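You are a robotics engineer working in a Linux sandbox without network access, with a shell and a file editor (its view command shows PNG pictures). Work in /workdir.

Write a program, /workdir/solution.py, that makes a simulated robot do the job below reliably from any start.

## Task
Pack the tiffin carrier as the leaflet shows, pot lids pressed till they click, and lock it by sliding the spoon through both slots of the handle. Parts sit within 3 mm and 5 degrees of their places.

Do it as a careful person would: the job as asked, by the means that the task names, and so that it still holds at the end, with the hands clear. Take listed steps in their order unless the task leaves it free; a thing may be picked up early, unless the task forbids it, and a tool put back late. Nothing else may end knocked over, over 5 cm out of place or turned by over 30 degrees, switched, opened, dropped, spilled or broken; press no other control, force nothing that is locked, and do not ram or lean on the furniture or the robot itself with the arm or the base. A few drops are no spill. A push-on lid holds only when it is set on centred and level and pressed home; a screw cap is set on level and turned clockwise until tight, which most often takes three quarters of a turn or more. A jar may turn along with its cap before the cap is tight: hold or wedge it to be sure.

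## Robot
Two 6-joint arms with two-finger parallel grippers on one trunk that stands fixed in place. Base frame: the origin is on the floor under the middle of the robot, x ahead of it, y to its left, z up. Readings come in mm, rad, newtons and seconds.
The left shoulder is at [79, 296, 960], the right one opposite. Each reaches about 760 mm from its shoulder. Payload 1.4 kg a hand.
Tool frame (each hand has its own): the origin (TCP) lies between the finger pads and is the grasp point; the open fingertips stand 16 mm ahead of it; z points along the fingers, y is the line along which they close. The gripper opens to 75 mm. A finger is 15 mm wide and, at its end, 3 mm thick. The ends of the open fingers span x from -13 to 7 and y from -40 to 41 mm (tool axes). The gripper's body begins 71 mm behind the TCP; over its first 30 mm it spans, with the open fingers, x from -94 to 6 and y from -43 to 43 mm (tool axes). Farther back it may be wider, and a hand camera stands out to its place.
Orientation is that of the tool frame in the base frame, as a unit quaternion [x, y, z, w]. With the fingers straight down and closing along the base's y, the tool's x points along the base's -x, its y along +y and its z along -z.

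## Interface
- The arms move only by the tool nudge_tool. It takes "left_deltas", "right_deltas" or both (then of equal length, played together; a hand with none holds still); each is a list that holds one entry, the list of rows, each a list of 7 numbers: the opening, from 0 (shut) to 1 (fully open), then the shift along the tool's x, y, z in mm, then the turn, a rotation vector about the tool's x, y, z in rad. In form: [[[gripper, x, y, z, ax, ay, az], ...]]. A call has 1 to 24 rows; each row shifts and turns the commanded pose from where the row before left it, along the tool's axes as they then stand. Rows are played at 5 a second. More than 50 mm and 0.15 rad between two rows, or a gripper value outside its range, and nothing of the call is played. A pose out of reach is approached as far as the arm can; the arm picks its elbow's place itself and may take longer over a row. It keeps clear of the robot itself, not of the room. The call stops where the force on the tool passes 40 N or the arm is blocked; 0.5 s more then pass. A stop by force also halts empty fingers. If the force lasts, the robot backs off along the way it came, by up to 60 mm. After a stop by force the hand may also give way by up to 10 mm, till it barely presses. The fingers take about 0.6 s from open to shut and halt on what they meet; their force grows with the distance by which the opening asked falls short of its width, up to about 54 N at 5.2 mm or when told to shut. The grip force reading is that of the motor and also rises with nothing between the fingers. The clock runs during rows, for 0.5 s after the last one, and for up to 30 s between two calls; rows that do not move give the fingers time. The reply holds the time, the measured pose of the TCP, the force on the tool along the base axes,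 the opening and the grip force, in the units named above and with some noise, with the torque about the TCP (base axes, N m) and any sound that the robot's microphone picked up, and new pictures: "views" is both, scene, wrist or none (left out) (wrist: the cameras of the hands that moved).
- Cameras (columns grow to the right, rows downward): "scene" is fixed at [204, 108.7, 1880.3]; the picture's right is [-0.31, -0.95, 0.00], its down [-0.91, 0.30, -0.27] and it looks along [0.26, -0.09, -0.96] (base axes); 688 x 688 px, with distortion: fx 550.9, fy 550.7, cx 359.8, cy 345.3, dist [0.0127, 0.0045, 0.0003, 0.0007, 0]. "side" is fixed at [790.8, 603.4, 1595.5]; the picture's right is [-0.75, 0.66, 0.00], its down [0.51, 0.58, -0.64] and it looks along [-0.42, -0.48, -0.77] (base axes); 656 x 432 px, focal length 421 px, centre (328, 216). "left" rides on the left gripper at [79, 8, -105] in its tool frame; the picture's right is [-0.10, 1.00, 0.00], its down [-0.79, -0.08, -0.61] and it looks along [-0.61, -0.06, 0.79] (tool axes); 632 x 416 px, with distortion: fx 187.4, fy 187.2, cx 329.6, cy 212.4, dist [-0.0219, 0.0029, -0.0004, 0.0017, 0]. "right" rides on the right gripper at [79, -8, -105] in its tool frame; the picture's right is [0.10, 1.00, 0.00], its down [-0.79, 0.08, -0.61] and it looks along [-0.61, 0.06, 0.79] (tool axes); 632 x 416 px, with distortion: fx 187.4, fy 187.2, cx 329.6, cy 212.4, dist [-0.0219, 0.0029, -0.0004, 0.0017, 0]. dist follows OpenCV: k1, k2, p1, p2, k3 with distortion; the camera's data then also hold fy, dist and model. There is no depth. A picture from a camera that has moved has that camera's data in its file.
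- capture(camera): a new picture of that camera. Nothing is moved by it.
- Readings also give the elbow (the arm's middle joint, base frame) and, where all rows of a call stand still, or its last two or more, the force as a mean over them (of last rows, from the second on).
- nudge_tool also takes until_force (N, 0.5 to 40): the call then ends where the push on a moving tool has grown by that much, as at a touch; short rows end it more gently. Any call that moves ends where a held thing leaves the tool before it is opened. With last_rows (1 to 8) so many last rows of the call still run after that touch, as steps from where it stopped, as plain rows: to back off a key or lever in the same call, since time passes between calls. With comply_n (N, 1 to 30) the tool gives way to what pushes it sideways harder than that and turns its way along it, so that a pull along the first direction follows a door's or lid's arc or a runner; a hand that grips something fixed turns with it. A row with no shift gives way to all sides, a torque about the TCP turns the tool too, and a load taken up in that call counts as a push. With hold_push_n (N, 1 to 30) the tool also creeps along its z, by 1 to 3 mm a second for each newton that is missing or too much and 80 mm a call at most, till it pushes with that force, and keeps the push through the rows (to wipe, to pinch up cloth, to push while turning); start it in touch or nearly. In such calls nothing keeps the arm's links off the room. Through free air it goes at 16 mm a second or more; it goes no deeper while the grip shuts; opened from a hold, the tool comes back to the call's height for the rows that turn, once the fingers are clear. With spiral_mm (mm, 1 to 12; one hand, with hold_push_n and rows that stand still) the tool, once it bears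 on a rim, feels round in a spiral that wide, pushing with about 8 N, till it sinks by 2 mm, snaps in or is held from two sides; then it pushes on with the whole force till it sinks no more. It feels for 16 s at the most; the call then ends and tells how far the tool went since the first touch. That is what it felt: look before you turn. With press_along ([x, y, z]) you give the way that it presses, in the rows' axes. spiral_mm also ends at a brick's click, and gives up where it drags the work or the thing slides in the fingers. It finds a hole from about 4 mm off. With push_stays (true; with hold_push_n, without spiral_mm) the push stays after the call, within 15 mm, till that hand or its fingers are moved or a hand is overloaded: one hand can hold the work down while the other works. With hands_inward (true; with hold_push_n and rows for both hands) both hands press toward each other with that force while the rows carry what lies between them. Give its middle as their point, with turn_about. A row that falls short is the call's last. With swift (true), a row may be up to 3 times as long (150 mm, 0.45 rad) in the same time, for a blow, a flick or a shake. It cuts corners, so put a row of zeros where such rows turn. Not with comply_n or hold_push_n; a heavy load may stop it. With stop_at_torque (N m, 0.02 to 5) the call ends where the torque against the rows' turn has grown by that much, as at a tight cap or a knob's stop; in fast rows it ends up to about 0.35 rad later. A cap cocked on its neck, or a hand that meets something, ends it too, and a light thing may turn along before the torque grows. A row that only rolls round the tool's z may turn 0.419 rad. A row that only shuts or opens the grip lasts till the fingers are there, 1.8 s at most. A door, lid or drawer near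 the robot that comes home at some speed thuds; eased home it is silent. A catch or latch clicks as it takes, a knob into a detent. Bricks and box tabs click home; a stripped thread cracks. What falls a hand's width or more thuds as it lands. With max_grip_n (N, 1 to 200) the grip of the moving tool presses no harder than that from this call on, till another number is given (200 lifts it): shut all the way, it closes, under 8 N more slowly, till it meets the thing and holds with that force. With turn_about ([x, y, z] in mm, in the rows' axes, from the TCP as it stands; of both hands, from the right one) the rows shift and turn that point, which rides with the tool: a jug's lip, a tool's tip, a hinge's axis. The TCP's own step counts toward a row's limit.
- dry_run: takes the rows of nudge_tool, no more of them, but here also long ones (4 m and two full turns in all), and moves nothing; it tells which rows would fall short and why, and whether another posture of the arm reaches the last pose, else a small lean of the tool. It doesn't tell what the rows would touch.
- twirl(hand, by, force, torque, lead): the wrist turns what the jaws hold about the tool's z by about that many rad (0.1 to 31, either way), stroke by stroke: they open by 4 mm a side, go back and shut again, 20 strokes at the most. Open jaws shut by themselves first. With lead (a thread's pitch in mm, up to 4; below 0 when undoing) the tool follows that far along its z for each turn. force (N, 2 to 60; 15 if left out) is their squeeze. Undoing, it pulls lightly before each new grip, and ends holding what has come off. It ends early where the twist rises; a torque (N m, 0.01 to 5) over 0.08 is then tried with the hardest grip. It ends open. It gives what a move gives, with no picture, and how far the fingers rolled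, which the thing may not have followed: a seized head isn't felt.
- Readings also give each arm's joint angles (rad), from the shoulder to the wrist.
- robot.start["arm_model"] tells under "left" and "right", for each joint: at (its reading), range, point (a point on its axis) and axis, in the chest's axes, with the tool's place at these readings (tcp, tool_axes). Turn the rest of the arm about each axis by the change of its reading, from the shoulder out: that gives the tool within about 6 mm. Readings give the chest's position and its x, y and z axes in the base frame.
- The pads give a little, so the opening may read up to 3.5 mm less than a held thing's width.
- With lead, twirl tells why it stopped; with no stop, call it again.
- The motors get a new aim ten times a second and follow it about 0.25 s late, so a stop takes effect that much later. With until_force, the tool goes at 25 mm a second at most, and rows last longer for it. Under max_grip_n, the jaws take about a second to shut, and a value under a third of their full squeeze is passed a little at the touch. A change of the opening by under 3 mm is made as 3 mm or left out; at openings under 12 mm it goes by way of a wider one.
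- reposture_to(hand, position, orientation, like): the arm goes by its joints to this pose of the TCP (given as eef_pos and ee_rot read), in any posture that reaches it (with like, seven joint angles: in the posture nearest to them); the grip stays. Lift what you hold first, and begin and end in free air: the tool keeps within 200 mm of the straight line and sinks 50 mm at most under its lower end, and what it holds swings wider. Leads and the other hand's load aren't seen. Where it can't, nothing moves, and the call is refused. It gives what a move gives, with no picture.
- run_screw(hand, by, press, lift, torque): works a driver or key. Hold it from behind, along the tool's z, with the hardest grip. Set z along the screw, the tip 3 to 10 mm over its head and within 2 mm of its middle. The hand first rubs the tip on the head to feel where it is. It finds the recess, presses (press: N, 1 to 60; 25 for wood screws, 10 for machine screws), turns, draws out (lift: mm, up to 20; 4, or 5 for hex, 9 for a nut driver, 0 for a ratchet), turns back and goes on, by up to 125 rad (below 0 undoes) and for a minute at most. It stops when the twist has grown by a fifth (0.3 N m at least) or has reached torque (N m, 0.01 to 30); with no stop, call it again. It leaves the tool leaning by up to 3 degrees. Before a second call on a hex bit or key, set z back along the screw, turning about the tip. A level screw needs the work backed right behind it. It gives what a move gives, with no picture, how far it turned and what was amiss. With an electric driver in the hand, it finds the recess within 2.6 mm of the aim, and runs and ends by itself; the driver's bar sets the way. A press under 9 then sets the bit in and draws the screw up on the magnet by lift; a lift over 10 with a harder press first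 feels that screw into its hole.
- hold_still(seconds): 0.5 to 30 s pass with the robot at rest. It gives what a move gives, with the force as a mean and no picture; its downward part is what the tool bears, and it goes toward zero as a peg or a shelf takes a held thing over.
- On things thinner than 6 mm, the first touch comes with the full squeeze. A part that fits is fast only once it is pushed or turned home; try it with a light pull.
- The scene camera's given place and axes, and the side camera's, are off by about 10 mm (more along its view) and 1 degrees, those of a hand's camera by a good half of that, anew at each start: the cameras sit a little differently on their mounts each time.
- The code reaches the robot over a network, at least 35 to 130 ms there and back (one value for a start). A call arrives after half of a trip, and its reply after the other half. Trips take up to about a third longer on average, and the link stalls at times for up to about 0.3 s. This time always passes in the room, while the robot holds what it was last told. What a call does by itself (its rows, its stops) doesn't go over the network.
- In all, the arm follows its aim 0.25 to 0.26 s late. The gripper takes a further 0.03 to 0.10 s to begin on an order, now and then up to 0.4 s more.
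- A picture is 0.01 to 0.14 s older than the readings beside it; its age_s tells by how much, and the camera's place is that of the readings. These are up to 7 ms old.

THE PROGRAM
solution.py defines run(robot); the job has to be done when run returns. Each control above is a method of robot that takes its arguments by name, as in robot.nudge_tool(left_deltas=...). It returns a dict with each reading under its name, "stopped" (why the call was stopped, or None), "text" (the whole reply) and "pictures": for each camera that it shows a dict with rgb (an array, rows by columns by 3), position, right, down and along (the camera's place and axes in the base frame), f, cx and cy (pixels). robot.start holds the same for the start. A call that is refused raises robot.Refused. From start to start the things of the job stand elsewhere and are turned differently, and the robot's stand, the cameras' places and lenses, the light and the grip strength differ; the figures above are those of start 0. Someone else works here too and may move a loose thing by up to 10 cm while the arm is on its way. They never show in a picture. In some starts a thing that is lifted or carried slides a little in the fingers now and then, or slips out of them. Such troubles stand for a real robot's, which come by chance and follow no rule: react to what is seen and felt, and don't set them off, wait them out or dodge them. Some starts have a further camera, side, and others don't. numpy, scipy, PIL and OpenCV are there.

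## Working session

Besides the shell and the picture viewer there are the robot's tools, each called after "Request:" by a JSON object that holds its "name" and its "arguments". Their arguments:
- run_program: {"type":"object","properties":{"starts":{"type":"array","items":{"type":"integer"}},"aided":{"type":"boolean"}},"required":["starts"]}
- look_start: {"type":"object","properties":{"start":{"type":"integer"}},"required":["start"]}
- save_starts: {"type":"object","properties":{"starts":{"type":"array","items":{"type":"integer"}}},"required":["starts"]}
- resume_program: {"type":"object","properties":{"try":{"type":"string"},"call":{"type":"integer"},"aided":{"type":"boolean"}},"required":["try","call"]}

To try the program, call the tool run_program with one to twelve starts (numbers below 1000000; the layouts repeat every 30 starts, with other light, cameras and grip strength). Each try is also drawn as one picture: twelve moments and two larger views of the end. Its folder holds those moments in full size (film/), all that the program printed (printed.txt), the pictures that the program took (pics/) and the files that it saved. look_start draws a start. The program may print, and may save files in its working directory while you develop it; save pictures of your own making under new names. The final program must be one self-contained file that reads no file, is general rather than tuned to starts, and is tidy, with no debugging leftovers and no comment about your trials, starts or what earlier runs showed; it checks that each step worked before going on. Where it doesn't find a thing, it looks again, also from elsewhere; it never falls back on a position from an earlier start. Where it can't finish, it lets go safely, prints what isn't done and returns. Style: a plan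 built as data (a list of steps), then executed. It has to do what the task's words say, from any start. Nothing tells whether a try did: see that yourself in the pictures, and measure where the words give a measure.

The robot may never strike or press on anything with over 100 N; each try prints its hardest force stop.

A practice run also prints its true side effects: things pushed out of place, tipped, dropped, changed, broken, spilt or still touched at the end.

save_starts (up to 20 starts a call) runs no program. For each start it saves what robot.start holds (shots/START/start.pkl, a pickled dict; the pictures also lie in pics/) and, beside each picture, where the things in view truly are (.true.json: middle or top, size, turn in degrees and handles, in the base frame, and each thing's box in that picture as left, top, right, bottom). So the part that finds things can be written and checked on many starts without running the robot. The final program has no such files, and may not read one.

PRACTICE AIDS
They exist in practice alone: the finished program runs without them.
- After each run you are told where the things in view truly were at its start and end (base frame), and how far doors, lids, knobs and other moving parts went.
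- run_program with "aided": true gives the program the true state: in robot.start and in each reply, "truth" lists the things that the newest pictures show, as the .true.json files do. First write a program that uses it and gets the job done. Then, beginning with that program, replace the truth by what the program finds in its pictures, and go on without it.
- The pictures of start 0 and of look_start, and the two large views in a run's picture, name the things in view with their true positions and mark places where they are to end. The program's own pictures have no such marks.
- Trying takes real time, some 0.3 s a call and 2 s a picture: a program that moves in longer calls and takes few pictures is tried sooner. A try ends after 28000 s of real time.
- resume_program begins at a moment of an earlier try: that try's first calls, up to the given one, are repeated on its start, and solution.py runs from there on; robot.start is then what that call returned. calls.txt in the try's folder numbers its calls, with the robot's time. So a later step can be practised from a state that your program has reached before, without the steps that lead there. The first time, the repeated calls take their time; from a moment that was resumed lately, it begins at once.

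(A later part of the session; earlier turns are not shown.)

```bash
cd /workdir; cat src/s9*.py
```

```text
# ---------------------------------------------------------------- how each part is handled

@dataclass
class Handling:
    """The tool's poses on a part to choose from, the part's width between the pads, and the force to hold it with.

    The fingers are `spare` wider than the part as they come and `release` wider as they leave. Where they don't fit
    in beside it, they let it go from the least of the `drops` that gives them room.
    """
    grips: np.ndarray
    width: float
    force: float = 200.0
    spare: float = 12.0
    release: float = 4.0
    drops: tuple = (0,)
    lift: float = 55.0


def grips(places, holds, rolls=(0,)):
    return np.array([place @ turn(X, roll) @ hold for place, hold, roll in product(places, holds, rolls)])


def both_ways(places):
    return [place @ way for place in places for way in HALF_TURNS]


ACROSS = turn(Z, 90)
TIN_RIMS = both_ways([way @ shift(0, 64, TIN_HEIGHT) for way in headings(10) if abs(way[1, 1]) < 0.9])
TIN = Handling(grips(TIN_RIMS, [pinch(20, pitch) for pitch in range(10, 61, 10)]), 3, spare=20, release=12)
LADDOO = Handling(grips([shift(z=17.7)], [nip(1.5, 12, pitch) for pitch in range(0, 51, 10)], (-10, 0, 10)),
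                  37, force=3, drops=(8, 12, 16, 20, 24))
HANDLING = {
    "frame": Handling(grips(both_ways([shift(0, 69, STRAP_TOP - 11)]), [nip(-2, 3, pitch) for pitch in range(10, 61, 10)]),
                      2.8, spare=22, release=16, lift=12),
    "red tin": TIN, "green tin": TIN, "yellow tin": TIN, "orange laddoo": LADDOO, "white laddoo": LADDOO,
    "pot": Handling(grips([shift(z=35)], [pinch(10, pitch) for pitch in range(0, 56, 5)]), 40, force=15, release=3, drops=(0, 4)),
    "pot lid": Handling(grips([shift(z=11)], [pinch(7, pitch) for pitch in range(0, 56, 5)]), 45.5, release=3),
    "divider": Handling(grips(both_ways([turn(Z, 45) @ shift(x, 0, 36) for x in (25, 35)]),
                              [pinch(16, pitch) for pitch in range(10, 51, 10)]), 2.6, spare=20, release=10),
    "roll": Handling(grips([shift(0, y, 10.3) @ ACROSS for y in (-12, 0, 12)], [nip(2.5, 13, pitch) for pitch in range(0, 51, 10)],
                           range(-30, 31, 10)), 21, force=3, spare=11, drops=(0, 4, 8, 12, 16)),
    "carrier lid": Handling(grips([shift(z=24)], [pinch(8, pitch) for pitch in range(10, 51, 5)]), 28.4, force=40, spare=16, release=10),
    "handle": Handling(grips([shift(z=70.3) @ ACROSS], [nip(-2, 6, pitch) for pitch in range(0, 51, 10)], range(-75, 76, 15)),
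                       17, release=10),
    "spoon": Handling(grips([shift(0, -88.2, 2.5) @ ACROSS], [nip(-2, 6, pitch) for pitch in range(20, 51, 5)]), 34, release=10),
}


# ---------------------------------------------------------------- the plan

@dataclass(eq=False)
class Step:
    """An action of the job on a part. Its place is given in the frame of its base, or in the world if it has none.

    The part comes by way of the `entry` offsets from that place, with a look at each. One that `clicks` is pressed home.
    """
    action: str
    name: str
    base: str = None
    place: np.ndarray = None
    entry: tuple = ()
    clicks: bool = False


def from_above(*heights):
    return tuple((0, 0, height) for height in heights + (0,))


def between_the_straps(height, *lower):
    return ((-80, 0, height),) + from_above(height, *lower)


PLAN = [
    Step("draw_near", "frame", entry=from_above(12)),
    Step("pack", "red tin", "frame", shift(z=FRAME_FLOOR), between_the_straps(172, 150, 12)),
    Step("clear_away", "handle", entry=from_above(55, 12)),
    *[Step("pack", "pot", "red tin", pose(seat[:3, 3]), from_above(65, 22, 8)) for seat in SEATS[::-1]],
    *[Step("pack", "pot lid", "red tin", pose(seat[:3, 3] + 28 * Z), from_above(38, 22, 11), clicks=True) for seat in SEATS[::-1]],
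    Step("lay_flat", "carrier lid", entry=from_above(55, 12)),
    Step("pack", "green tin", "frame", shift(z=FRAME_FLOOR + TIN_PITCH), between_the_straps(122, 100, 12)),
    Step("pack", "divider", "green tin", shift(z=TIN_FLOOR), from_above(65, 40, 12)),
    *[Step("pack", "orange laddoo", "green tin", shift(0, y, TIN_FLOOR), from_above(65, 35)) for y in (35, -35)],
    *[Step("pack", "white laddoo", "green tin", shift(x, 0, TIN_FLOOR), from_above(65, 35)) for x in (35, -35)],
    Step("pack", "yellow tin", "frame", shift(z=FRAME_FLOOR + 2 * TIN_PITCH), between_the_straps(72, 50, 12)),
    *[Step("pack", "roll", "yellow tin", shift(x, 0, TIN_FLOOR), from_above(65, 28)) for x in (-34, 0, 34)],
    Step("pack", "carrier lid", "yellow tin", shift(z=TIN_PITCH), between_the_straps(14)),
    Step("pack", "handle", "frame", shift(z=169.5), from_above(60, 45, 28)),
    Step("pack", "spoon", "frame", shift(0, -16.3, 181.2), tuple((0, -y, 0) for y in (200, 184, 174, 160, 100, 50, 36, 20, 0))),
]


# ---------------------------------------------------------------- the job

@dataclass
class Way:
    """Which arm takes which part from where with what grip. The turns are those that leave the part as it is."""
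    cost: float
    arm: Arm
    part: Body
    origin: np.ndarray
    grip: np.ndarray
    put_turn: np.ndarray
    drop: float


class Job:
    """Carries out the steps of the plan."""

    ATTEMPTS = 5
    HOVER = 55.0
    GIVE = 8.0
    EASY = 12.0
    WORTH_A_MOVE = 8.0

    def __init__(self, robot):
        self.world = World(robot)
        self.frame = self.world["frame"]
        self.lost, self.packed, self.homes, self.frame_home = list(self.world.bodies), [], {}, None
        self.way, self.trail = None, []
        self.random = np.random.default_rng(0)

    # -------- choosing

    def goal(self, step):
        """Where a step's part belongs. A base that is alike from both sides is taken as it faces the robot."""
        if step.base is None:
            return step.place
        base = self.world[step.base]
        return min(base.pose @ base.shape.turns, key=lambda frame: abs(yaw_of(frame))) @ step.place

    def candidates(self, step):
        """The parts that a step may use; one that lies amiss in the carrier comes first."""
        parts = [body for body in self.world.bodies if body.name == step.name and body not in self.packed]
        return [part for part in parts if part.parent is not None] or parts

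    def choose(self, step, whim=0.0):
        """The easiest way to do a step. With some whim, a way that is nearly as easy may be taken."""
        world, handling, parts, ways = self.world, HANDLING[step.name], self.candidates(step), []
        turns, goal = parts[0].shape.turns, self.goal(step)
        offsets = np.array(step.entry, float) @ goal[:3, :3].T
        offsets = np.concatenate([between(pose(b), pose(a), 35, 1)[:, :3, 3] for a, b in zip(offsets, offsets[1:])])
        for arm in world.arms:
            picks = []
            for part in parts:
                tools = part.pose @ turns[:, None] @ handling.grips
                paths = [tools, drawn_back(tools, 25), drawn_back(tools, self.HOVER), moved(tools, handling.lift * Z)]
                picks.append(strain(arm, np.stack(paths, 2), handling.width + handling.spare, world.solids(), 4))
            for drop in handling.drops if np.isfinite(picks).any() else ():
                tools = goal @ turns[:, None] @ handling.grips
                low = moved(tools, (drop - 4 * step.clicks) * Z)
                paths = [low, drawn_back(low, 30)] + [moved(tools, np.maximum(offset, (-np.inf, -np.inf, drop))) for offset in offsets]
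                puts = strain(arm, np.stack(paths, 2), handling.width + handling.release, world.solids(parts[0]), 2)
                puts += 0.5 * drop + whim * self.random.random(puts.shape[1])
                for part, pick in zip(parts, picks):
                    k = np.argmin(pick.min(0) + puts.min(0))
                    ways.append(Way(pick[:, k].min() + puts[:, k].min(), arm, part, part.pose @ turns[pick[:, k].argmin()],
                                    handling.grips[k], turns[puts[:, k].argmin()], drop))
        way = min(ways, key=lambda way: way.cost, default=None)
        if way is None or not np.isfinite(way.cost):
            raise Setback(f"the {step.name} is out of reach")
        return way

    def rehearse(self, step, place, limit=np.inf):
        """By how much the later steps would be harder than easy if a step left its part at a place. Gives up at a limit."""
        world, packed = self.world, list(self.packed)
        before = [(body, body.parent, body.local) for body in world.bodies]
        spare_place, world[step.name].local, total = self.spare_place(), place, 0.0
        for later in PLAN[PLAN.index(step) + 1:]:
            if later.action == "clear_away":
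                world[later.name].local = spare_place
            elif later.action == "pack" and total < limit:
                try:
                    way = self.choose(later)
                    part, cost = way.part, way.cost - 0.4 * way.drop
                except Setback:
                    part, cost = self.candidates(later)[0], 100.0
                total += max(0.0, cost - self.EASY)
                part.parent = world[later.base]
                part.local = inverse(part.parent.pose) @ self.goal(later)
                self.packed.append(part)
        for body, parent, local in before:
            body.parent, body.local = parent, local
        self.packed = packed
        return total

    def spare_place(self):
        """The place on the table that the first tin leaves free."""
        tin = self.world["red tin"]
        return pose(self.homes.get(tin, tin.pose)[:3, 3])

    # -------- moving and looking

    def travel(self, arm, goal):
        """Moves by a clear way: briskly where there is room, else in corrected steps."""
        corners = []
        for corner, clear in route(arm, goal, self.world.solids(arm.load)) + [(None, 0)]:
            if clear > 10:
                corners.append(corner)
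                continue
            if corners:
                arm.go(corners)
                corners = []
            if corner is not None and not arm.creep(corner, 3, leg=40 + 8 * max(clear, 0)):
                raise Setback(f"something is in the way of the {arm.side} hand")

    def park(self, arm):
        if apart(arm.pose, arm.parking())[0] > 60:
            self.travel(arm, arm.parking())

    def watch(self, arm, *bodies):
        """Looks closely at things, any of which may have shifted a little. What fits badly is sought more widely.

        Other things that have plainly left their places are noted as lost.
        """
        world, picture = self.world, self.world.take_picture(arm)

        def seek(things, factor):
            for body in things:
                body.may_have_moved(factor)
            if things:
                world.sight(picture, arm)

        def worse_than(least, things):
            return [body for body in things if world.fit(body) < least]

        seek(bodies, 1)
        gone = [body for body in worse_than(0.2, bodies) if body.parent is None or body is arm.load and body.seen > 120]
        missing = [body for body in world.bodies if body.is_missing() and body not in (*bodies, *self.lost)]
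        seek(worse_than(0.3, bodies) + missing, 3)
        self.lost += [body for body in missing if body.is_missing()]
        for factor in 8, 2:
            seek(worse_than(0.3, gone), factor)
        for body in worse_than(0.25, gone):
            raise Setback(f"the {body.name} is not where it was", worse_than(0.25, gone))

    def around(self, step):
        """The things that a step's part goes into."""
        return [body for body in self.world.bodies if step.base and self.world[step.base].rides_on(body)]

    # -------- taking and putting

    def take(self, way, step):
        arm, part, handling = way.arm, way.part, HANDLING[step.name]
        leans = tilt_of(way.origin) > 3
        part.settle(part.parent, way.origin, doubt(2, 2, 2, 2) if leans or part.parent else doubt(2, 0.3, 0.3, 2))
        self.travel(arm, drawn_back(part.pose @ way.grip, self.HOVER))
        arm.open_to(handling.width + handling.spare)
        self.watch(arm, part)
        if self.lost:
            raise Setback(f"the {self.lost[0].name} has been moved")
        self.trail = [drawn_back(part.pose @ way.grip, self.HOVER)]
        if apart(arm.pose, self.trail[0])[0] > 4:
            arm.creep(self.trail[0], 2.5)
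            self.watch(arm, part)
        if not arm.creep(part.pose @ way.grip, 1.2, leg=30, give=self.GIVE):
            raise Setback(f"the fingers came down on the {part.name}", [part])
        arm.grip(handling.width, handling.force)
        if not arm.holds(handling.width):
            raise Setback(f"the fingers missed the {part.name}", [part])
        if part.parent is None:
            self.homes[part], exits = part.pose, [handling.lift * Z]
        else:
            exits = np.array(step.entry[-2::-1]) @ self.goal(step)[:3, :3].T
        off_centre = (inverse(arm.pose) @ part.pose @ way.grip)[1, 3]
        part.settle(arm.hand, moved(part.pose, -off_centre * arm.pose[:3, 1]), doubt(0.5, 0.5, 1, 1))
        arm.load, arm.sounds, arm.passed, self.trail = part, [], [], []
        for target in [moved(arm.pose, offset) for offset in exits]:
            arm.creep(target, 6, leg=60)

    def holding_at(self, way, step, offset):
        """The tool's pose when it holds the part at an offset from its place."""
        if apart(way.part.local, inverse(way.grip))[1] > 12:
            raise Setback(f"the {step.name} has turned in the fingers")
        offset = np.maximum(offset, (-np.inf, -np.inf, way.drop))
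        return self.goal(step) @ pose(offset) @ way.put_turn @ inverse(way.part.local)

    def advance(self, way, step, start, end):
        """Brings the held part from one offset to the next. Where it catches, it tries again a little aside."""
        arm, is_last = way.arm, not any(end)
        across = (X, Y) if start[1] == end[1] else (X, Z)
        self.trail.append(arm.pose)
        for aside in [0 * X] + [size * axis for axis in across[::-1] for size in (1.5, -1.5)]:
            if aside.any():
                arm.creep(self.trail[-1], 3)
                self.watch(arm, way.part, *self.around(step))
                arm.creep(self.holding_at(way, step, start + aside), 1.0)
            if arm.creep(self.holding_at(way, step, end + aside), 1.5 if is_last and not way.drop else 1.0, give=self.GIVE):
                if not is_last:
                    return self.watch(arm, way.part, *self.around(step))
                if not step.clicks or arm.press_down():
                    return None
        raise Setback(f"the {step.name} does not go in")

    def release(self, way, base):
        arm, part, handling = way.arm, way.part, HANDLING[way.part.name]
        frame = moved(part.pose, -way.drop * Z)
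        if base is None:
            frame = pose((*frame[:2, 3], TABLE_HEIGHT)) @ turn(Z, yaw_of(frame))
        rests = base is None or way.drop
        part.settle(base, frame, doubt(2, 0.3, 0.3, 2) if rests else doubt(1.5, 1.5, 1.5, 1.5))
        arm.load, self.trail = None, []
        arm.open_to(max(handling.width, arm.gap + 1) + handling.release)
        arm.creep(drawn_back(arm.pose, 30), 6)

    def put(self, way, step):
        arm, part = way.arm, way.part
        self.travel(arm, self.holding_at(way, step, step.entry[0]))
        part.may_have_moved(2)
        self.watch(arm, part, *self.around(step))
        if arm.error(self.holding_at(way, step, step.entry[0])) > 2.5:
            arm.creep(self.holding_at(way, step, step.entry[0]), 2)
        for start, end in zip(step.entry, step.entry[1:]):
            self.advance(way, step, start, end)
        self.release(way, step.base and self.world[step.base])
        self.watch(arm, part, *self.around(step))

    def move(self, step, whim):
        """Takes a part to its place and leaves it there."""
        self.way = way = self.choose(step, whim)
        for arm in self.world.arms:
            if arm is not way.arm:
                self.park(arm)
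        self.take(way, step)
        self.put(way, step)

    def misfit(self, part, step):
        """How many mm and degrees a part is off its place."""
        misses = [to_vector(inverse(self.goal(step) @ way) @ part.pose) * part.shape.shown for way in part.shape.turns]
        miss = min(misses, key=lambda miss: np.linalg.norm(miss[3:]))
        return np.linalg.norm(miss[:3]), np.degrees(np.linalg.norm(miss[3:]))

    # -------- the actions

    def is_vacant(self, place, body):
        """Whether a tin could stand at a place if the body were away."""
        disc = carry(place, np.r_[ring(70, 8, 36), ring(35, 8)])
        return all(solid.distance(disc).min() > 12 for solid in self.world.solids(body))

    def move_if_easier(self, step, places, whim):
        """Moves a part to the best of some places if the later steps are then clearly easier."""
        part = self.world[step.name]
        best, least = None, self.rehearse(step, part.pose) - self.WORTH_A_MOVE
        for place in places:
            if least > (0 if best is None else 3) and self.is_vacant(place, part):
                total = self.rehearse(step, place, least)
                best, least = (place, total) if total < least else (best, least)
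        if best is not None:
            self.move(replace(step, place=best), whim)

    def draw_near(self, step, whim):
        """Brings the empty frame better within reach, by less than 5 cm from where it was found."""
        home = min(self.frame_home @ HALF_TURNS, key=lambda frame: abs(yaw_of(frame)))
        shifts = [np.maximum(38 * turn(Z, angle)[:3, 0], (-35, -38, 0)) for angle in (180, 215, 145, 250, 110)]
        self.move_if_easier(step, [moved(home, offset) @ turn(Z, -15) for offset in shifts], whim)

    def clear_away(self, step, whim):
        """Takes the handle from in front of the frame if it would hinder the hands there."""
        self.move_if_easier(step, [self.spare_place()], whim)

    def lay_flat(self, step, whim):
        """A lid that leans on a tin is laid down beside it, so that it doesn't fall when the tin is lifted."""
        lid = self.world[step.name]
        if tilt_of(lid.pose) > 5:
            downhill, below = unit(lid.pose[:3, 2] * [1, 1, 0]), pose((*lid.pose[:2, 3], TABLE_HEIGHT))
            places = [moved(below, far * turn(Z, angle)[:3, :3] @ downhill) for far in (35, 50) for angle in (0, 30, -30, 60, -60)]
            place = next((place for place in places if self.is_vacant(place, lid)), self.spare_place())
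            self.move(replace(step, place=place), whim)

    def pack(self, step, whim):
        self.move(step, whim)
        distance, angle = self.misfit(self.way.part, step)
        if (distance > 4 or angle > 5) and not (self.way.drop or step.clicks):
            raise Setback(f"the {step.name} is {distance:.1f} mm and {angle:.1f} degrees off its place")
        self.packed.append(self.way.part)

    # -------- after a setback

    def free_hand(self):
        """Takes the working hand back out the way it came, and puts back what it still holds."""
        way, trail, self.way, self.trail = self.way, self.trail, None, []
        if way is None:
            return
        arm, part, handling = way.arm, way.part, HANDLING[way.part.name]
        if arm.load and not arm.holds(handling.width):
            part.settle(None, shift(), np.zeros(6))
            arm.load = None
            self.lost.append(part)
        if not arm.load and arm.opening < handling.width:
            arm.open_to(handling.width + handling.release)
        for target in trail[::-1]:
            arm.creep(target, 3)
        if arm.load:
            self.way = way
            self.put_back(way)
            self.way = None

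    def put_back(self, way):
        """Sets the held part down at its home: level if the arm can, else with the hand as it took it."""
        arm, part, lift = way.arm, way.part, HANDLING[way.part.name].lift * Z
        tools = [self.homes[part] @ heading @ hold for heading in part.shape.turns for hold in (inverse(part.local), way.grip)]
        tool = max(tools, key=lambda tool: arm.room(np.array([tool, moved(tool, lift)])).min() > 1.5)
        self.travel(arm, moved(tool, lift))
        arm.creep(tool, 2, leg=15, give=self.GIVE)
        self.release(replace(way, drop=0), None)
        self.lost.append(part)

    def find_lost(self):
        for arm in self.world.arms:
            self.park(arm)
        self.world.survey([body for body in self.world.bodies if body in self.lost and body.parent is None])
        self.lost = []
        if self.frame_home is None:
            self.frame_home = self.frame.pose

    def do(self, step):
        """Does one step, and begins it anew after a setback."""
        for attempt in range(self.ATTEMPTS):
            try:
                self.free_hand()
                if self.lost:
                    self.find_lost()
                getattr(self, step.action)(step, whim=2.0 * attempt)
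                self.way = None
                return True
            except Setback as setback:
                print(f"{step.name}: {setback}")
                self.lost += setback.lost
        return False

    def set_down(self):
        """Lowers what a hand could not put back till it rests on something, and lets go of it."""
        for arm in self.world.arms:
            if arm.load:
                arm.creep(moved(arm.pose, (TABLE_HEIGHT - arm.load.pose[2, 3]) * Z), 2, leg=15, give=self.GIVE)
                arm.load = None
                arm.open_to(arm.gap + 12)
                arm.creep(drawn_back(arm.pose, 30), 6)

    def finish(self):
        """Lets go of whatever is held and takes the hands away."""
        for action in self.free_hand, self.set_down, *[partial(self.park, arm) for arm in self.world.arms]:
            try:
                action()
            except Setback as setback:
                print(setback)


def run(robot):
    job, steps = Job(robot), list(PLAN)
    while steps and job.do(steps[0]):
        steps.pop(0)
    job.finish()
    left = [step.name for step in steps if step.action == "pack"]
    print("Not done: " + ", ".join(left) if left else "The carrier is packed and locked.")
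```

```bash
cd /workdir; cat src/s7*.py; cat src/s8*.py
```

```text
# ---------------------------------------------------------------- the arms

class Setback(Exception):
    """A step did not go as planned. `lost` are the things that are not where they were taken to be."""

    def __init__(self, reason, lost=()):
        super().__init__(reason)
        self.lost = list(lost)


class Arm:
    """Moves one hand to true poses, making up for the arm's known errors and for its friction."""

    WIDEST, NEAR = 75.0, 3.5
    PLAY = doubt(0.6, 0.6, 0.15, 0.15)
    MOUNT = np.r_[3.3, 3.3, 8, np.radians([0.37] * 3)]

    def __init__(self, robot, belief, side):
        start = robot.start
        self.robot, self.belief, self.side, self.sign = robot, belief, side, 1 if side == "left" else -1
        self.linkage = Linkage(start["arm_model"][side], np.array(start["chest position"]))
        self.command, self.bias = self.reading_in(start), np.zeros(6)
        self.flange = Flange(belief, self.linkage, self.command)
        self.hand = Node(belief, self.flange, np.eye(4), self.PLAY)
        mount = inverse(self.command) @ Picture(start["pictures"][side]).pose
        self.camera = Node(belief, self.hand, mount, self.MOUNT)
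        self.fingers = Body(belief, "fingers", None, self.hand)
        self.gap, self.opening = start[side + "_finger_gap"], self.WIDEST
        self.force, self.squeeze, self.load, self.sounds, self.passed = np.zeros(3), 0.0, None, [], []

    @property
    def pose(self):
        return self.hand.pose

    def reading_in(self, reply):
        return pose(reply[self.side + "_eef_pos"], Rotation.from_quat(reply[self.side + "_ee_rot"]).as_matrix())

    def read(self, reply):
        reading = self.reading_in(reply)
        distance, angle = apart(self.flange.reading, reading)
        keep = np.exp(-distance / 150 - angle / 30)
        self.hand.local = from_vector(keep * to_vector(self.hand.local))
        self.belief.loosen(self.hand, np.diag(self.PLAY) * np.sqrt(1 - keep ** 2), keep)
        self.flange.read(reading)
        self.gap, self.squeeze = reply[self.side + "_finger_gap"], reply[self.side + "_finger_force"]
        self.force = np.array(reply[self.side + "_wrist_force"], float)
        if reply.get("heard"):
            self.sounds.append(str(reply["heard"]))

    def room(self, targets):
        """How many degrees true poses of the tool leave to the arm's limits."""
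        return self.linkage.room(targets @ inverse(self.flange.offset(self.linkage.error_modes(targets))))

    def aim(self, target):
        """The command that brings the tool to a true pose."""
        reading = self.flange.reading_for(target @ inverse(self.hand.local))
        return moved(reading, self.bias[:3]) @ from_vector(np.r_[0, 0, 0, self.bias[3:]])

    def miss(self, target):
        """What the tool lacks to a true pose: a shift in the world's axes and a turn in its own."""
        return np.r_[target[:3, 3] - self.pose[:3, 3], to_vector(inverse(self.pose) @ target)[3:]]

    def play(self, commands, **options):
        """Runs through commanded poses. A stop by the robot is a setback."""
        for first in range(0, len(commands), 24):
            poses = [self.command, *commands[first:first + 24]]
            rows = [[self.opening / self.WIDEST, *to_vector(inverse(a) @ b).tolist()] for a, b in zip(poses, poses[1:])]
            reply = self.robot.nudge_tool(**{self.side + "_deltas": [rows]}, **options)
            self.command = poses[-1]
            self.read(reply)
            short = [key for key in reply if "out of reach" in key]
            if reply["stopped"] or short:
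                self.command = self.flange.reading
                raise Setback(f"the {self.side} arm was stopped: {reply['stopped'] or short[0]}")

    def slide(self, command):
        self.play(between(self.command, command, 14, 4))

    def go(self, corners):
        """Moves through free air along straight lines, with a rest at each corner."""
        commands, start, step = [], self.pose, 32 if self.load else 45
        for corner in corners:
            for target in between(start, corner, step, step / 5.6):
                previous = commands[-1] if commands else self.command
                commands += list(between(previous, self.aim(target), 49, 8.4))
            commands, start = commands + commands[-1:], corner
        self.passed += corners
        self.play(commands[:-1])
        self.bias += 0.5 * self.miss(corners[-1])

    def error(self, target, way=0 * Z):
        """How far the fingers and their load are from a pose; a miss along the way counts half."""
        points = np.r_[ring(25, 0), carry(self.load.local, self.load.shape.points[::8])] if self.load else ring(25, 0)
        misses = carry(target, points) - carry(self.pose, points)
        return np.sqrt(np.mean(dot(misses, misses) - 0.75 * (misses @ way) ** 2))

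    def is_blocked(self, way):
        return (self.command - self.flange.reading)[:3, 3] @ way > 4 and -self.force @ way > 7

    def creep(self, target, tolerance, leg=50, give=np.inf):
        """Moves straight to a pose and corrects what friction leaves. Tells whether it got there.

        It eases off where the force rises, or where something holds the hand back by more than `give`.
        """
        way = unit(self.miss(target)[:3]) * (np.linalg.norm(self.miss(target)[:3]) > 3)
        points, bias = list(between(self.pose, target, leg, 20)), self.bias.copy()
        self.passed.append(target)
        for k, point in enumerate(points + [target] * 3):
            self.slide(self.aim(point))
            if self.is_blocked(way) or np.linalg.norm((self.bias - bias + self.miss(point))[:3]) > give:
                error, self.bias = self.error(target), bias
                self.slide(self.aim(self.pose))
                return error < self.NEAR
            self.bias += 0.7 * self.miss(point)
            if k >= len(points) - 1 and self.error(target, way) < tolerance:
                return True
        return self.error(target) < self.NEAR

    def press_down(self):
        """Presses straight down, harder each time till something clicks, and eases off. Tells whether it clicked."""
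        def clicked():
            return any(word in sound for sound in self.sounds for word in ("snap", "click"))

        start = self.command
        for force in range(0, 36, 5):
            if clicked() or self.force[2] > 28:
                break
            self.slide(self.linkage.exerting(moved(start, -5 * Z), -force * Z))
        self.slide(start)
        return clicked()

    def open_to(self, gap):
        self.opening = float(min(gap, self.WIDEST))
        self.play([self.command], max_grip_n=200)

    def grip(self, width, force):
        """Shuts the fingers on a thing. For a light grip, they stop 3 mm short of its width at the latest."""
        self.opening = width - 3.0 if force < 20 else 0.0
        self.play([self.command] * 2, max_grip_n=force)

    def holds(self, width):
        return self.squeeze > 1 and self.gap > 0.5 and abs(self.gap - width + 1) < 4

    def hulls(self):
        """The convex pieces of the gripper that its camera sees."""
        pieces = [cuts[k:k + 2].reshape(-1, 3) for cuts in finger_cuts(self.gap) for k in range(len(cuts) - 1)]
        return [carry(self.pose, corners) for corners in pieces + [PALM, MOTOR]]

    def viewpoint(self, place, farthest):
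        """A pose above all things from which the camera sees a place on the table."""
        way = (place - self.linkage.base)[:2]
        distance = np.clip(np.linalg.norm(way) - 80, 220, farthest)
        heading = np.degrees(np.arctan2(way[1], way[0]))
        return pose((*(self.linkage.base[:2] + distance * unit(way)), TABLE_HEIGHT + 250)) @ pointing(heading, distance / 10 - 20)

    def parking(self):
        return self.viewpoint(self.linkage.base + [80, 200 * self.sign, 0], 220)


# ---------------------------------------------------------------- the table and what stands on it

TABLE_HEIGHT = 759.0
WITHIN_REACH = (200, -660), (780, 660)

# The things, in the order in which they are sought, and how many there are of each.
THINGS = [("leaflet", leaflet_shape(), 1), ("pot lid", pot_lid_shape(), 3), ("spoon", spoon_shape(), 1),
          ("carrier lid", lid_shape(), 1), ("red tin", tin_shape("red"), 1), ("green tin", tin_shape("green"), 1),
          ("yellow tin", tin_shape("yellow"), 1), ("frame", frame_shape(), 1),
          ("pot", pot_shape(), 3), ("white laddoo", laddoo_shape("white"), 2), ("roll", roll_shape(), 3),
          ("orange laddoo", laddoo_shape("orange"), 2), ("handle", handle_shape(), 1), ("divider", divider_shape(), 1)]


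class World:
    """All that the program knows of the things, the hands and the cameras."""

    def __init__(self, robot):
        self.robot, self.belief = robot, Belief()
        self.arms = [Arm(robot, self.belief, side) for side in ("left", "right")]
        self.bodies = [Body(self.belief, name, shape) for name, shape, count in THINGS for _ in range(count)]
        self.scene = Node(self.belief, None, Picture(robot.start["pictures"]["scene"]).pose,
                          np.r_[10, 10, 20, np.radians([1, 1, 1])])

    def __getitem__(self, name):
        return next(body for body in self.bodies if body.name == name)

    def solids(self, without=None):
        return [solid for body in self.bodies if not body.rides_on(without) for solid in body.solids()]

    def fit(self, body):
        """How well the last picture showed a body, with what rides on it, where it is taken to be."""
        riders = [other for other in self.bodies if other.rides_on(body)]
        return sum(other.seen * other.support for other in riders) / max(sum(other.seen for other in riders), 40)

    def take_picture(self, arm=None):
        name = arm.side if arm else "scene"
        picture = Picture(self.robot.capture(camera=name)["pictures"][name])
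        picture.pose = (arm.camera if arm else self.scene).pose
        picture.block_out(arm.hulls() if arm else [])
        return picture

    def sight(self, picture, arm=None):
        """Corrects all estimates by a picture of an arm's camera, or of the scene camera."""
        if arm is None:
            return Sighting(self.belief, picture, self.scene, self.bodies).run([self.bodies])
        arm.fingers.shape = gripper_shape(arm.gap, arm.sign)
        standing = [body for body in self.bodies if body is not arm.load]
        return Sighting(self.belief, picture, arm.camera, self.bodies, arm.fingers).run([[arm.fingers], standing])

    def look(self, arm):
        picture = self.take_picture(arm)
        self.sight(picture, arm)
        return picture

    def locate(self, sought, pictures):
        """Puts things where the pictures show them best on the table, clear of all the others."""
        search = Search(pictures, *WITHIN_REACH, TABLE_HEIGHT)
        known = [body for body in self.bodies if body not in sought and body.parent is None]

        def is_free(places):
            solids = [solid for other in self.bodies if any(map(other.rides_on, known)) for solid in other.solids()]
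            raised = places + 10 * Z
            free = np.any([p.shows(raised) & ~hidden_by(solids, p.pose[:3, 3], raised) for p in pictures], axis=0)
            for other in known:
                local = carry(inverse(other.pose), places)
                free &= np.hypot(local[:, 0], local[:, 1]) > other.shape.radius + body.shape.radius
                free &= (local[:, 0] < 100) | (other.name != "leaflet")
            return free

        for body in sorted(sought, key=self.bodies.index):
            frame = search.best(body.shape, is_free)
            if frame is None:
                raise Setback(f"the {body.name} is nowhere to be seen", sought)
            body.settle(None, frame, doubt(4, 0.3, 0.3, 4) if tilt_of(frame) < 1 else doubt(4, 4, 6, 0))
            known.append(body)

    def tell_tins_apart(self, tins, pictures):
        """The tins differ in the colour of their bands."""
        solids = self.solids()

        def votes(colour, tin):
            spots = carry(tin.pose, TIN_BAND)
            return sum(picture.likeness(colour, picture.project(spots))
                       @ (picture.shows(spots) & ~hidden_by(solids, picture.pose[:3, 3], spots)) for picture in pictures)

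        order = max(permutations(tins), key=lambda order: sum(votes(a.name.split()[0], b) for a, b in zip(tins, order)))
        for tin, frame in zip(tins, [tin.pose for tin in order]):
            tin.local = frame

    def find_heading(self, body, pictures):
        """Turns a nearly round body to where its lugs, rings or straps show best."""
        def fit(frame, picture):
            eye = carry(inverse(frame), picture.pose[:3, 3])
            points, spans = body.shape.outline(eye)
            shown = picture.shows(carry(frame, points)) & ~hidden_by(body.shape.solids, eye, points)
            pixels, ahead = (picture.project(carry(frame, p[shown])) for p in (points, points + spans))
            tangents = ahead - pixels
            return picture.edge_score(pixels, tangents[:, ::-1] * [1, -1], 1) @ np.minimum(np.linalg.norm(tangents, axis=1), 4)

        turns = headings(3, 360 / len(body.shape.turns))
        best = max(turns, key=lambda way: sum(fit(body.pose @ way, picture) for picture in pictures))
        if abs(yaw_of(best)) > 4:
            body.settle(body.parent, body.pose @ best, doubt(2, 0.3, 0.3, 2))
        return abs(yaw_of(best))

    def glance(self, arm, place, farthest):
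        """A parked hand goes out to look at a place, and comes back."""
        arm.go([arm.viewpoint(place, farthest)])
        picture = self.look(arm)
        arm.go([arm.parking()])
        return picture

    def survey(self, sought):
        """With the arms parked, finds things in the scene's picture and has the hands' cameras bear that out."""
        pictures, doubtful = [self.take_picture()], sought
        laden = {body.parent for body in self.bodies}
        for farthest in (300, 470, 400, 470, 350) if sought else ():
            for body in laden.intersection(doubtful):
                body.loosen(doubt(15, 0.3, 0.3, 8))
            self.locate([body for body in doubtful if body not in laden], pictures)
            self.sight(pictures[0])
            for arm in self.arms:
                own = [body.pose[:3, 3] for body in doubtful if arm.sign * body.pose[1, 3] >= 0]
                if own:
                    pictures.append(self.glance(arm, np.mean(own, 0) if farthest == 300 else own[0], farthest))
                    doubtful = [body for body in doubtful if not body.shows_well()]
            if not doubtful:
                break
        self.tell_tins_apart([body for body in sought if body.name.endswith("tin")], pictures)
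        for body in sought:
            if body.name.endswith(("tin", "frame")) and body not in laden:
                self.find_heading(body, pictures)


# ---------------------------------------------------------------- planning

AMPLE = 25.0


def clearance(arm, tools, gap, solids, load=None):
    """For a stack of the tool's poses, how far the arm and its load stay from solids and from the table."""
    own = gripper_balls(gap) if load is None else np.r_[gripper_balls(gap), load]
    wrist = arm.linkage.balls(tools)
    points = np.concatenate([carry(tools, own[:, :3]), wrist[..., :3]], 1).reshape(-1, 3).astype(np.float32)
    radii = np.tile(np.r_[own[:, 3], wrist[0, :, 3]], len(tools)).astype(np.float32)
    x, y, z = np.ascontiguousarray(points.T)
    least = np.minimum(2 * (z - radii - TABLE_HEIGHT) + 2, AMPLE)
    lowest = (z - radii).min()
    for solid in solids:
        centre, half = solid.bounds
        if centre[2] + half[2] + AMPLE < lowest:
            continue
        near = np.flatnonzero(np.abs(y - np.float32(centre[1])) - radii < half[1] + AMPLE)
        for column, k in (z, 2), (x, 0):
            near = near[np.abs(column[near] - centre[k]) - radii[near] < half[k] + AMPLE]
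        if len(near):
            least[near] = np.minimum(least[near], solid.distance(points[near]) - radii[near])
    return least.reshape(len(tools), -1).min(1)


def drawn_back(tools, distance):
    """The tool, moved up as steeply as it can while its pads slide along what lies between them."""
    across = tools[..., :3, 1]
    return moved(tools, distance * unit(Z - across * across[..., 2:]))


def strain(arm, paths, gap, solids, wanted):
    """How near each path, a row of the tool's poses, comes to the arm's limits and to obstacles."""
    flat = paths.reshape((-1,) + paths.shape[-3:])
    room = np.full(len(flat), -1.0)
    likely = np.flatnonzero(arm.linkage.room(flat[:, 0]) > -25)
    room[likely] = arm.room(flat[likely]).min(1)
    cost, reached = np.full(len(flat), np.inf), np.flatnonzero(room > 1.5)
    if len(reached):
        clear = clearance(arm, flat[reached].reshape(-1, 4, 4), gap, solids).reshape(len(reached), -1).min(1)
        cost[reached] = 10 * np.exp(-room[reached] / 4) + 10 * np.exp(-np.maximum(clear, -4) / wanted)
    return cost.reshape(paths.shape[:-3])


def waypoints(start, goal, passed, count, level):
    """Poses through which a way may lead: those that the hand has passed, some beside each end, and more between."""
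    random, nodes = np.random.default_rng(count), [start, goal]
    for frame in passed[:-40:-1]:
        if all(sum(apart(frame, node)) > 8 for node in nodes):
            nodes.append(frame)
    known = len(nodes)
    for end in start, goal:
        backward = unit(-end[:3, 2] * [1, 1, 0] + 0.3 * end[:3, 0] * [1, 1, 0])
        nodes += [moved(end, way * far + Z * up)
                  for way, far in ((X, 0), *product((-X, backward), (50, 110, 180))) for up in (0, 40, 100)][1:]
    for end in [start, goal] * count:
        place = start[:3, 3] + random.random() * (goal - start)[:3, 3] + random.uniform((-180, -60, 0), (20, 60, 130))
        axes = turn(Z, random.uniform(-100, 100)) @ end if level else pointing(*random.uniform((-60, 10), (60, 40)))
        nodes.append(pose(place, axes[:3, :3]))
        step = random.random() * random.uniform((-170, -80, -10, -50), (20, 80, 90, 50))
        nodes.append(pose(end[:3, 3] + step[:3], (turn(Z, step[3]) @ end)[:3, :3]))
    return np.array(nodes), np.arange(len(nodes)) < known


def cheapest_legs(costs):
    """The cost and the legs of the cheapest path from node 0 to node 1."""
    total, previous = dijkstra(costs, indices=0, return_predecessors=True)
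    legs = [(previous[1], 1)]
    while legs[0][0] > 0:
        legs.insert(0, (previous[legs[0][0]], legs[0][0]))
    return total[1], legs


def route(arm, goal, solids):
    """The corners of a clear way to a goal, each with the least clearance on the way to it. A load stays level.

    Legs are checked only as the cheapest path comes to use them; those that pass where one was blocked are tried later.
    """
    load = arm.load and np.concatenate([solid.placed(arm.load.local).balls() for solid in arm.load.shape.solids])
    for count in 25, 60, 100:
        nodes, known = waypoints(arm.pose, goal, arm.passed, count, level=arm.load is not None)
        clear = clearance(arm, nodes, arm.gap, solids, load)
        least = min(4, clear[0] - 1, clear[1] - 1)
        nodes = nodes[known | (clear > least + 3) & (arm.room(nodes) > 3)]
        spans = nodes[None, :, :3, 3] - nodes[:, None, :3, 3]
        cosine = (np.einsum("aij,bij->ab", nodes[:, :3, :3], nodes[:, :3, :3]) - 1) / 2
        costs = np.linalg.norm(spans, axis=-1) + 60 * np.arccos(np.clip(cosine, -1, 1)) + 50
        suspect, margins, best, lowest = np.zeros_like(costs), np.full_like(costs, np.nan), None, np.inf
        for turn_number in range(8 * count):
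            total, legs = cheapest_legs(costs + suspect * np.isnan(margins))
            if total >= 0.97 * lowest or best and turn_number > 80:
                break
            for a, b in [leg for leg in legs[::-1] if np.isnan(margins[leg])]:
                steps = between(nodes[a], nodes[b], 12, 4)
                room = arm.room(steps)
                clear = clearance(arm, steps, arm.gap, solids, load) if room.min() > 0.5 else room - 99
                margins[a, b] = clear.min()
                costs[a, b] += 150 * np.exp(-clear / 5).sum() if clear.min() > least else np.inf
                if clear.min() < 12:
                    spot = steps[clear.argmin(), :3, 3] - nodes[:, None, :3, 3]
                    along = np.clip(dot(spot, spans) / (dot(spans, spans) + 1), 0, 1)
                    suspect += 40 * (np.linalg.norm(along[..., None] * spans - spot, axis=-1) < 35)
                if clear.min() <= least:
                    break
            if sum(costs[leg] for leg in legs) < lowest:
                best, lowest = [(nodes[b], margins[a, b]) for a, b in legs], sum(costs[leg] for leg in legs)
        if best:
            return best
    raise Setback(f"the {arm.side} arm finds no clear way")
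```

```bash
cd /workdir; cat hooks.py; cat mk.py; cat build.sh; for s in 31 32 33 34 35 37 43 52; do echo == $s; grep -c . runs/026_start$s/log.txt; grep '^!!' runs/026_start$s/log.txt | cut -c1-140; done
```

```text
# ================= DEV HOOKS =================
import pickle, time, base64, zlib, traceback, os
np.set_printoptions(precision=1, suppress=True, linewidth=200)
_print = print
class G: T = {}; robot = None; calls = 0; looks = 0; f = None; t0 = time.time(); last = None; limit = 9999; fails = 0
def log(*a, loud=False):
    _print(*a, file=G.f, flush=True)
    if loud: _print(*a)
class Proxy:
    start = property(lambda s: G.robot.start)
    def __getattr__(s, name):
        if name.startswith('__'): raise AttributeError(name)
        def call(**k):
            if G.calls > G.limit: raise Abort('too many calls')
            t = time.time(); r = getattr(G.robot, name)(**k); u = G.T.setdefault(name[:3], [0, 0]); G.dt = time.time() - t; u[0] += 1; u[1] += round(time.time() - t, 1); G.calls += 1; G.last = r
            if name == 'capture': G.data = r['pictures'][k['camera']]
            return r
        return call
import sys, types
_m = sys.modules.get('core') if __name__ == 'core' else types.ModuleType('core')
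for _k, _v in list(globals().items()):
    if isinstance(_v, type) and _v.__module__ == __name__: _v.__module__ = 'core'; setattr(_m, _k, _v)
sys.modules['core'] = _m
Body.__getstate__ = lambda b: {**b.__dict__, 'shape': b.shape if b.name == 'fingers' else None}
def _set(b, d):
    b.__dict__.update(d); b.shape = {n: s for n, s, _ in THINGS}.get(b.name, b.shape)
Body.__setstate__ = _set
def six(T): v = to_vector(T); return np.r_[v[:3], np.degrees(v[3:])]
def wrap(cls, name, after=None, before=None):
    f = getattr(cls, name)
    def g(*a, **k):
        if before: before(*a, **k)
        try: r = f(*a, **k)
        except Setback as e:
            if after and name in ('play',): after('STOP ' + str(e), *a, **k)
            raise
        if after: after(r, *a, **k)
        return r
    setattr(cls, name, g)
BASEKEYS = ('stopped', 'text', 'time_s', 'pictures', 'chest')
TN = {'pot': 'chutney pot', 'roll': 'pitha roll', 'divider': 'cross divider', 'white laddoo': 'white coconut laddoo', 'handle': 'carrier handle', 'spoon': 'locking spoon'}
def true_of(b, truth=None):
    c = [t for t in truth or G.last.get('truth', ()) if t['name'] == TN.get(b.name, b.name)]
    if not c: return ''
    t = min(c, key=lambda t: np.linalg.norm(t['centre'] - b.pose[:3, 3])); return 'T[%d %d %d y%d t%d]' % (*t['centre'], t['yaw'], t['tilt'])
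def v(a, n=1): return '[' + ' '.join(f'{x:.{n}f}' for x in a) + ']'
def a_play(r, arm, commands, **k):
    c = commands[-1]; rd = arm.flange.reading; L = G.last
    extra = {a: b for a, b in L.items() if not a.startswith(BASEKEYS + ('left_', 'right_', 'truth')) and 'allow' not in a}
    log(f'   c{G.calls} {arm.side[0]}{len(commands)} t{L["time_s"]:.1f} r{G.dt:.1f}', v(arm.pose[:3, 3]), 'lag', v(c[:3, 3] - rd[:3, 3]), '%.1f' % apart(c, rd)[1], 'F', v(arm.force, 0), f'g{arm.gap}/{L[arm.side + "_finger_force"]:.0f}', true_of(arm.load) if arm.load else '', r or '', extra or '', k or '')
    if r: log(L['text'][:1500])
wrap(Arm, 'play', a_play)
def a_creep(r, arm, target, *a, **k): m = arm.miss(target); log('   creep ->', v(m[:3]), v(np.degrees(m[3:])), '' if r else 'SHORT')
wrap(Arm, 'creep', a_creep)
def b_sight(w, picture, arm=None):
    G.before = {b: b.local.copy() for b in w.bodies}; G.hb = arm.pose if arm else None; G.looks += 1
    if DUMP:
        rob = w.robot; pickle.dump((zlib.compress(pickle.dumps((w, arm))), G.data, G.last.get('truth')), open(f'L{G.looks:03d}.pkl', 'wb'))
def a_sight(r, w, picture, arm=None):
    txt = ''
    for b in w.bodies:
        d = six(inverse(G.before[b]) @ b.local)
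        if b in G.focus or (b.seen > 100 and b.support < .25): txt += f' | {b.name} {b.seen:.0f} s{b.support:.2f} c{-1 if b.colour is None else b.colour:.1f} d{v(d)}'
    log(f'  LOOK {G.looks} c{G.calls}', arm.side[0] + ' hand%s fg%.2f' % (v(six(inverse(G.hb) @ arm.pose)), arm.fingers.support) if arm else 'scene', txt)
    if DUMP: pickle.dump((picture.pose, [(b.name, b.pose, b.seen, b.support) for b in w.bodies], arm and (arm.pose, arm.gap, arm.sign)), open(f'P{G.looks:03d}.pkl', 'wb'))
G.focus = ()
wrap(World, 'sight', a_sight, b_sight)
wrap(Job, 'watch', None, lambda job, arm, *b, **k: setattr(G, 'focus', b))
wrap(World, 'locate', None, lambda w, s, p: log(' locate', [b.name for b in s] if len(s) < 9 else 'all', len(p)))
def describe(T):
    z = T[:3, 2]; y = T[:3, 1]; h = np.degrees(np.arctan2(-y[0], y[1])); zz = inverse(turn(Z, h))[:3, :3] @ z
    return 'h%.0f p%.0f r%.0f' % (h, np.degrees(np.arcsin(zz[0])), np.degrees(np.arcsin(y[2])))
G.quiet = False
def a_choose(way, job, step, *a, **k):
    if G.quiet: return
    log(f' WAY {step.name} {way.arm.side} cost {way.cost:.1f} drop {way.drop} from', way.part.pose[:3, 3], 'pick', describe(way.origin @ way.grip), 'put', describe(job.goal(step) @ way.put_turn @ way.grip), 'grip', way.grip[:3, 3])
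wrap(Job, 'choose', a_choose)
def a_reh(r, job, place, limit): log(' REHEARSE', v(six(place)), '%.1f' % r, 'cpu %.0f' % time.process_time())
_reh = Job.rehearse
def rehearse(job, step, place, limit=np.inf):
    G.quiet = True; r = _reh(job, step, place, limit); G.quiet = False; a_reh(r, job, place, limit); return r
Job.rehearse = rehearse
wrap(Job, 'misfit', lambda r, job, part, step: log('  MISFIT', part.name, v(r), v(six(inverse(job.goal(step)) @ part.pose))))
def print(*a, **k):
    if 'file' not in k: _print('!!', *a, file=G.f, flush=True)
    _print(*a, **k)
def tpose(t): return pose(t['centre']) @ turn(Z, t['yaw'])
def report(job, step):
    F = job.frame.pose; txt = ''
    log('  FRAME', v(six(F)), *[f'| {b.name} {v(six(inverse(F) @ b.pose))} {true_of(b)}' for b in job.packed][-2:])
    truth = G.last.get('truth') or ()
    if step.action != 'pack' or not job.packed or not truth: return
    b = job.packed[-1]; ref = [t for t in truth if t['name'] == ('red tin' if step.name.startswith('pot') or step.name == 'green tin' else 'green tin')]
    mine = [t for t in truth if t['name'] == TN.get(b.name, b.name)]
    if mine and ref:
        t = min(mine, key=lambda t: np.linalg.norm(t['centre'] - b.pose[:3, 3])); R = pose(ref[0]['centre']) @ turn(Z, (ref[0]['yaw'] + 180) % 180 - 90)
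        log('  TRUE', b.name, v(carry(inverse(R), t['centre'])), 'yaw %.0f tilt %.0f' % ((t['yaw'] - yaw_of(R)) % 180 - 90, t['tilt']), 'basetilt', ref[0]['tilt'], 'est', v(six(inverse(job.goal(step)) @ b.pose)), 'goal', v(step.place[:3, 3]))
class Abort(Exception): pass
Job.ATTEMPTS = 4
def run(robot):
    G.robot = robot; G.f = open('log.txt', 'w'); first = 0
    key = round(robot.start['left_eef_pos'][0] + robot.start['right_eef_pos'][1], 1); steps = SUBSETS.get(key, SUBSETS[None])
    log('BEGIN', time.time(), key, steps)
    try:
        if STATE: job, first, G.calls, G.looks = pickle.loads(zlib.decompress(base64.b64decode(STATE)))
        else: job = Job(Proxy())
        G.limit = G.calls + 150 + 27 * len([k for k in steps if k >= first])
        for k in [k for k in steps if k >= first]:
            open(f'S{k:02d}.bin', 'wb').write(zlib.compress(pickle.dumps((job, k, G.calls, G.looks))))
            log(f'STEP {k} {PLAN[k].name} call {G.calls} real {time.time() - G.t0:.0f} cpu {time.process_time():.0f}', {a: (b[0], round(b[1])) for a, b in G.T.items()})
            ok = job.do(PLAN[k]); report(job, PLAN[k])
            if not ok:
                log('FAILED', k, PLAN[k].name, loud=True); G.fails += 1; job.finish()
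                if G.fails > 2 or any(a.load for a in job.world.arms) or PLAN[k].name.endswith('tin'): break
                job.packed += job.candidates(PLAN[k])[:1]
        open(f'S{k + 1:02d}.bin', 'wb').write(zlib.compress(pickle.dumps((job, k + 1, G.calls, G.looks))))
        job.finish(); log('DONE call', G.calls, loud=True)
    except Exception:
        log(traceback.format_exc()[-1500:]); print(traceback.format_exc().splitlines()[-1])
    log('END', G.calls, round(time.time() - G.t0), round(time.process_time()), G.T, (G.last or {}).get('time_s'), time.time())
# mk.py SPEC [run step]: builds the dev solution.py. SPEC like "0-22" or "0-22;5:0,1,9,15-22" (per start subsets); with run and step it holds the state saved before that step
import sys,base64,subprocess,re,os,pickle
subprocess.run(['./build.sh']); state=''; S={}
for part in sys.argv[1].split(';'):
    who,_,ks=part.rpartition(':'); ks=[k for r in ks.split(',') for k in range(int(r.split('-')[0]),int(r.split('-')[-1])+1)]
    for n in who.split(',') if who else [None]:
        if n is not None: s=pickle.load(open(f'shots/{n}/start.pkl','rb')); n=round(float(s['left_eef_pos'][0]+s['right_eef_pos'][1]),1)
        S[n]=ks
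if len(sys.argv)>3:
    import glob; d=glob.glob(f'runs/{sys.argv[2]}*')[0]; k=int(sys.argv[3]); state=base64.b64encode(open(f'{d}/S{k:02d}.bin','rb').read()).decode()
    print(d,[l for l in open(d+'/log.txt') if l.startswith((f'STEP {k} ','DONE'))])
extra=open('extra.py').read() if os.environ.get('X') else ''
open('solution.py','w').write(open('core.py').read()+open('hooks.py').read()+extra+f'\nSUBSETS={S}\nDUMP={os.environ.get("DUMP",1)}\nSTATE="{state}"\n')
#!/bin/bash
# core.py = the final program; with an argument, solution.py = core + dev hooks
cd /workdir
cat src/s[0-9]*.py | python3 -c "import sys; print(sys.stdin.read().rstrip())" > core.py
if [ "$1" = final ]; then cp core.py solution.py; elif [ -n "$1" ]; then cat core.py "$@" > solution.py; fi
== 31
1015
!! divider: the divider does not go in
!! roll: the right arm was stopped: stopped in row 2 (right hand): the held thing left the tool; the commanded pose is now the measured one
!! roll: the right arm was stopped: stopped in row 2 (right hand): the held thing left the tool; the commanded pose is now the measured one
!! roll: the roll is not where it was
!! roll: the right arm was stopped: stopped in row 2 (right hand): the held thing left the tool; the commanded pose is now the measured one
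!! roll: the roll is not where it was
!! roll: the roll is not where it was
!! roll: the roll is not where it was
!! roll: the roll is not where it was
== 32
17
!! frame: the left arm finds no clear way
!! frame: the left arm finds no clear way
!! frame: the left arm finds no clear way
!! frame: the left arm finds no clear way
!! AttributeError: 'NoneType' object has no attribute 'get'
== 33
1286
!! pot lid: the pot lid does not go in
!! roll: the roll does not go in
!! roll: the right arm was stopped: stopped in row 3 (right hand): the held thing left the tool; the commanded pose is now the measured one
!! roll: the right arm was stopped: stopped in row 3 (right hand): the held thing left the tool; the commanded pose is now the measured one
!! roll: the right arm was stopped: stopped in row 2 (right hand): the held thing left the tool; the commanded pose is now the measured one
!! roll: the right arm was stopped: stopped in row 1 (right hand): the held thing left the tool; the commanded pose is now the measured one
!! roll: the fingers came down on the roll
!! roll: the fingers came down on the roll
!! roll: the right arm was stopped: stopped in row 2 (right hand): the force on the tool passed its limit at 40 N (the readings are from aft
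!! <run_path>.Abort: too many calls
== 34
560
!! pot lid: the pot lid does not go in
!! pot lid: something is in the way of the right hand
!! pot lid: the frame is not where it was
!! pot lid: the fingers came down on the pot lid
!! pot lid: the pot lid is not where it was
!! pot lid: the pot lid is not where it was
!! pot lid: the pot lid is out of reach
!! pot lid: the pot lid is out of reach
!! green tin: the green tin is out of reach
!! green tin: the green tin is out of reach
!! green tin: the green tin is out of reach
!! green tin: the green tin is out of reach
== 35
1058
!! yellow tin: the yellow tin is 4.2 mm and 0.8 degrees off its place
!! roll: the right arm was stopped: stopped in row 2 (right hand): the held thing left the tool; the commanded pose is now the measured one
!! roll: the right arm was stopped: stopped in row 2 (right hand): the held thing left the tool; the commanded pose is now the measured one
!! roll: the fingers missed the roll
!! roll: the fingers missed the roll
!! roll: the fingers missed the roll
!! roll: the fingers missed the roll
!! roll: the fingers missed the roll
!! roll: the roll is not where it was
!! roll: the fingers missed the roll
== 37
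1021
!! roll: the right arm was stopped: stopped in row 2 (right hand): the held thing left the tool; the commanded pose is now the measured one
!! roll: the fingers missed the roll
!! roll: the right arm was stopped: stopped in row 2 (right hand): the held thing left the tool; the commanded pose is now the measured one
!! roll: the right arm was stopped: stopped in row 2 (right hand): the held thing left the tool; the commanded pose is now the measured one
!! roll: the fingers missed the roll
!! roll: the roll is not where it was
!! roll: the roll is not where it was
!! roll: the roll is not where it was
!! roll: the fingers missed the roll
!! roll: the roll is not where it was
!! roll: the roll is not where it was
== 43
916
!! yellow tin: the yellow tin is 4.8 mm and 2.5 degrees off its place
!! roll: the right arm was stopped: stopped in row 2 (right hand): the held thing left the tool; the commanded pose is now the measured one
!! roll: the fingers missed the roll
!! roll: the roll is not where it was
!! roll: the fingers missed the roll
!! spoon: the spoon is out of reach
!! spoon: the spoon is out of reach
!! spoon: the spoon is out of reach
!! spoon: the spoon is out of reach
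== 52
864
!! pot: the right arm was stopped: stopped in row 4 (right hand): the held thing left the tool; the commanded pose is now the measured one
```

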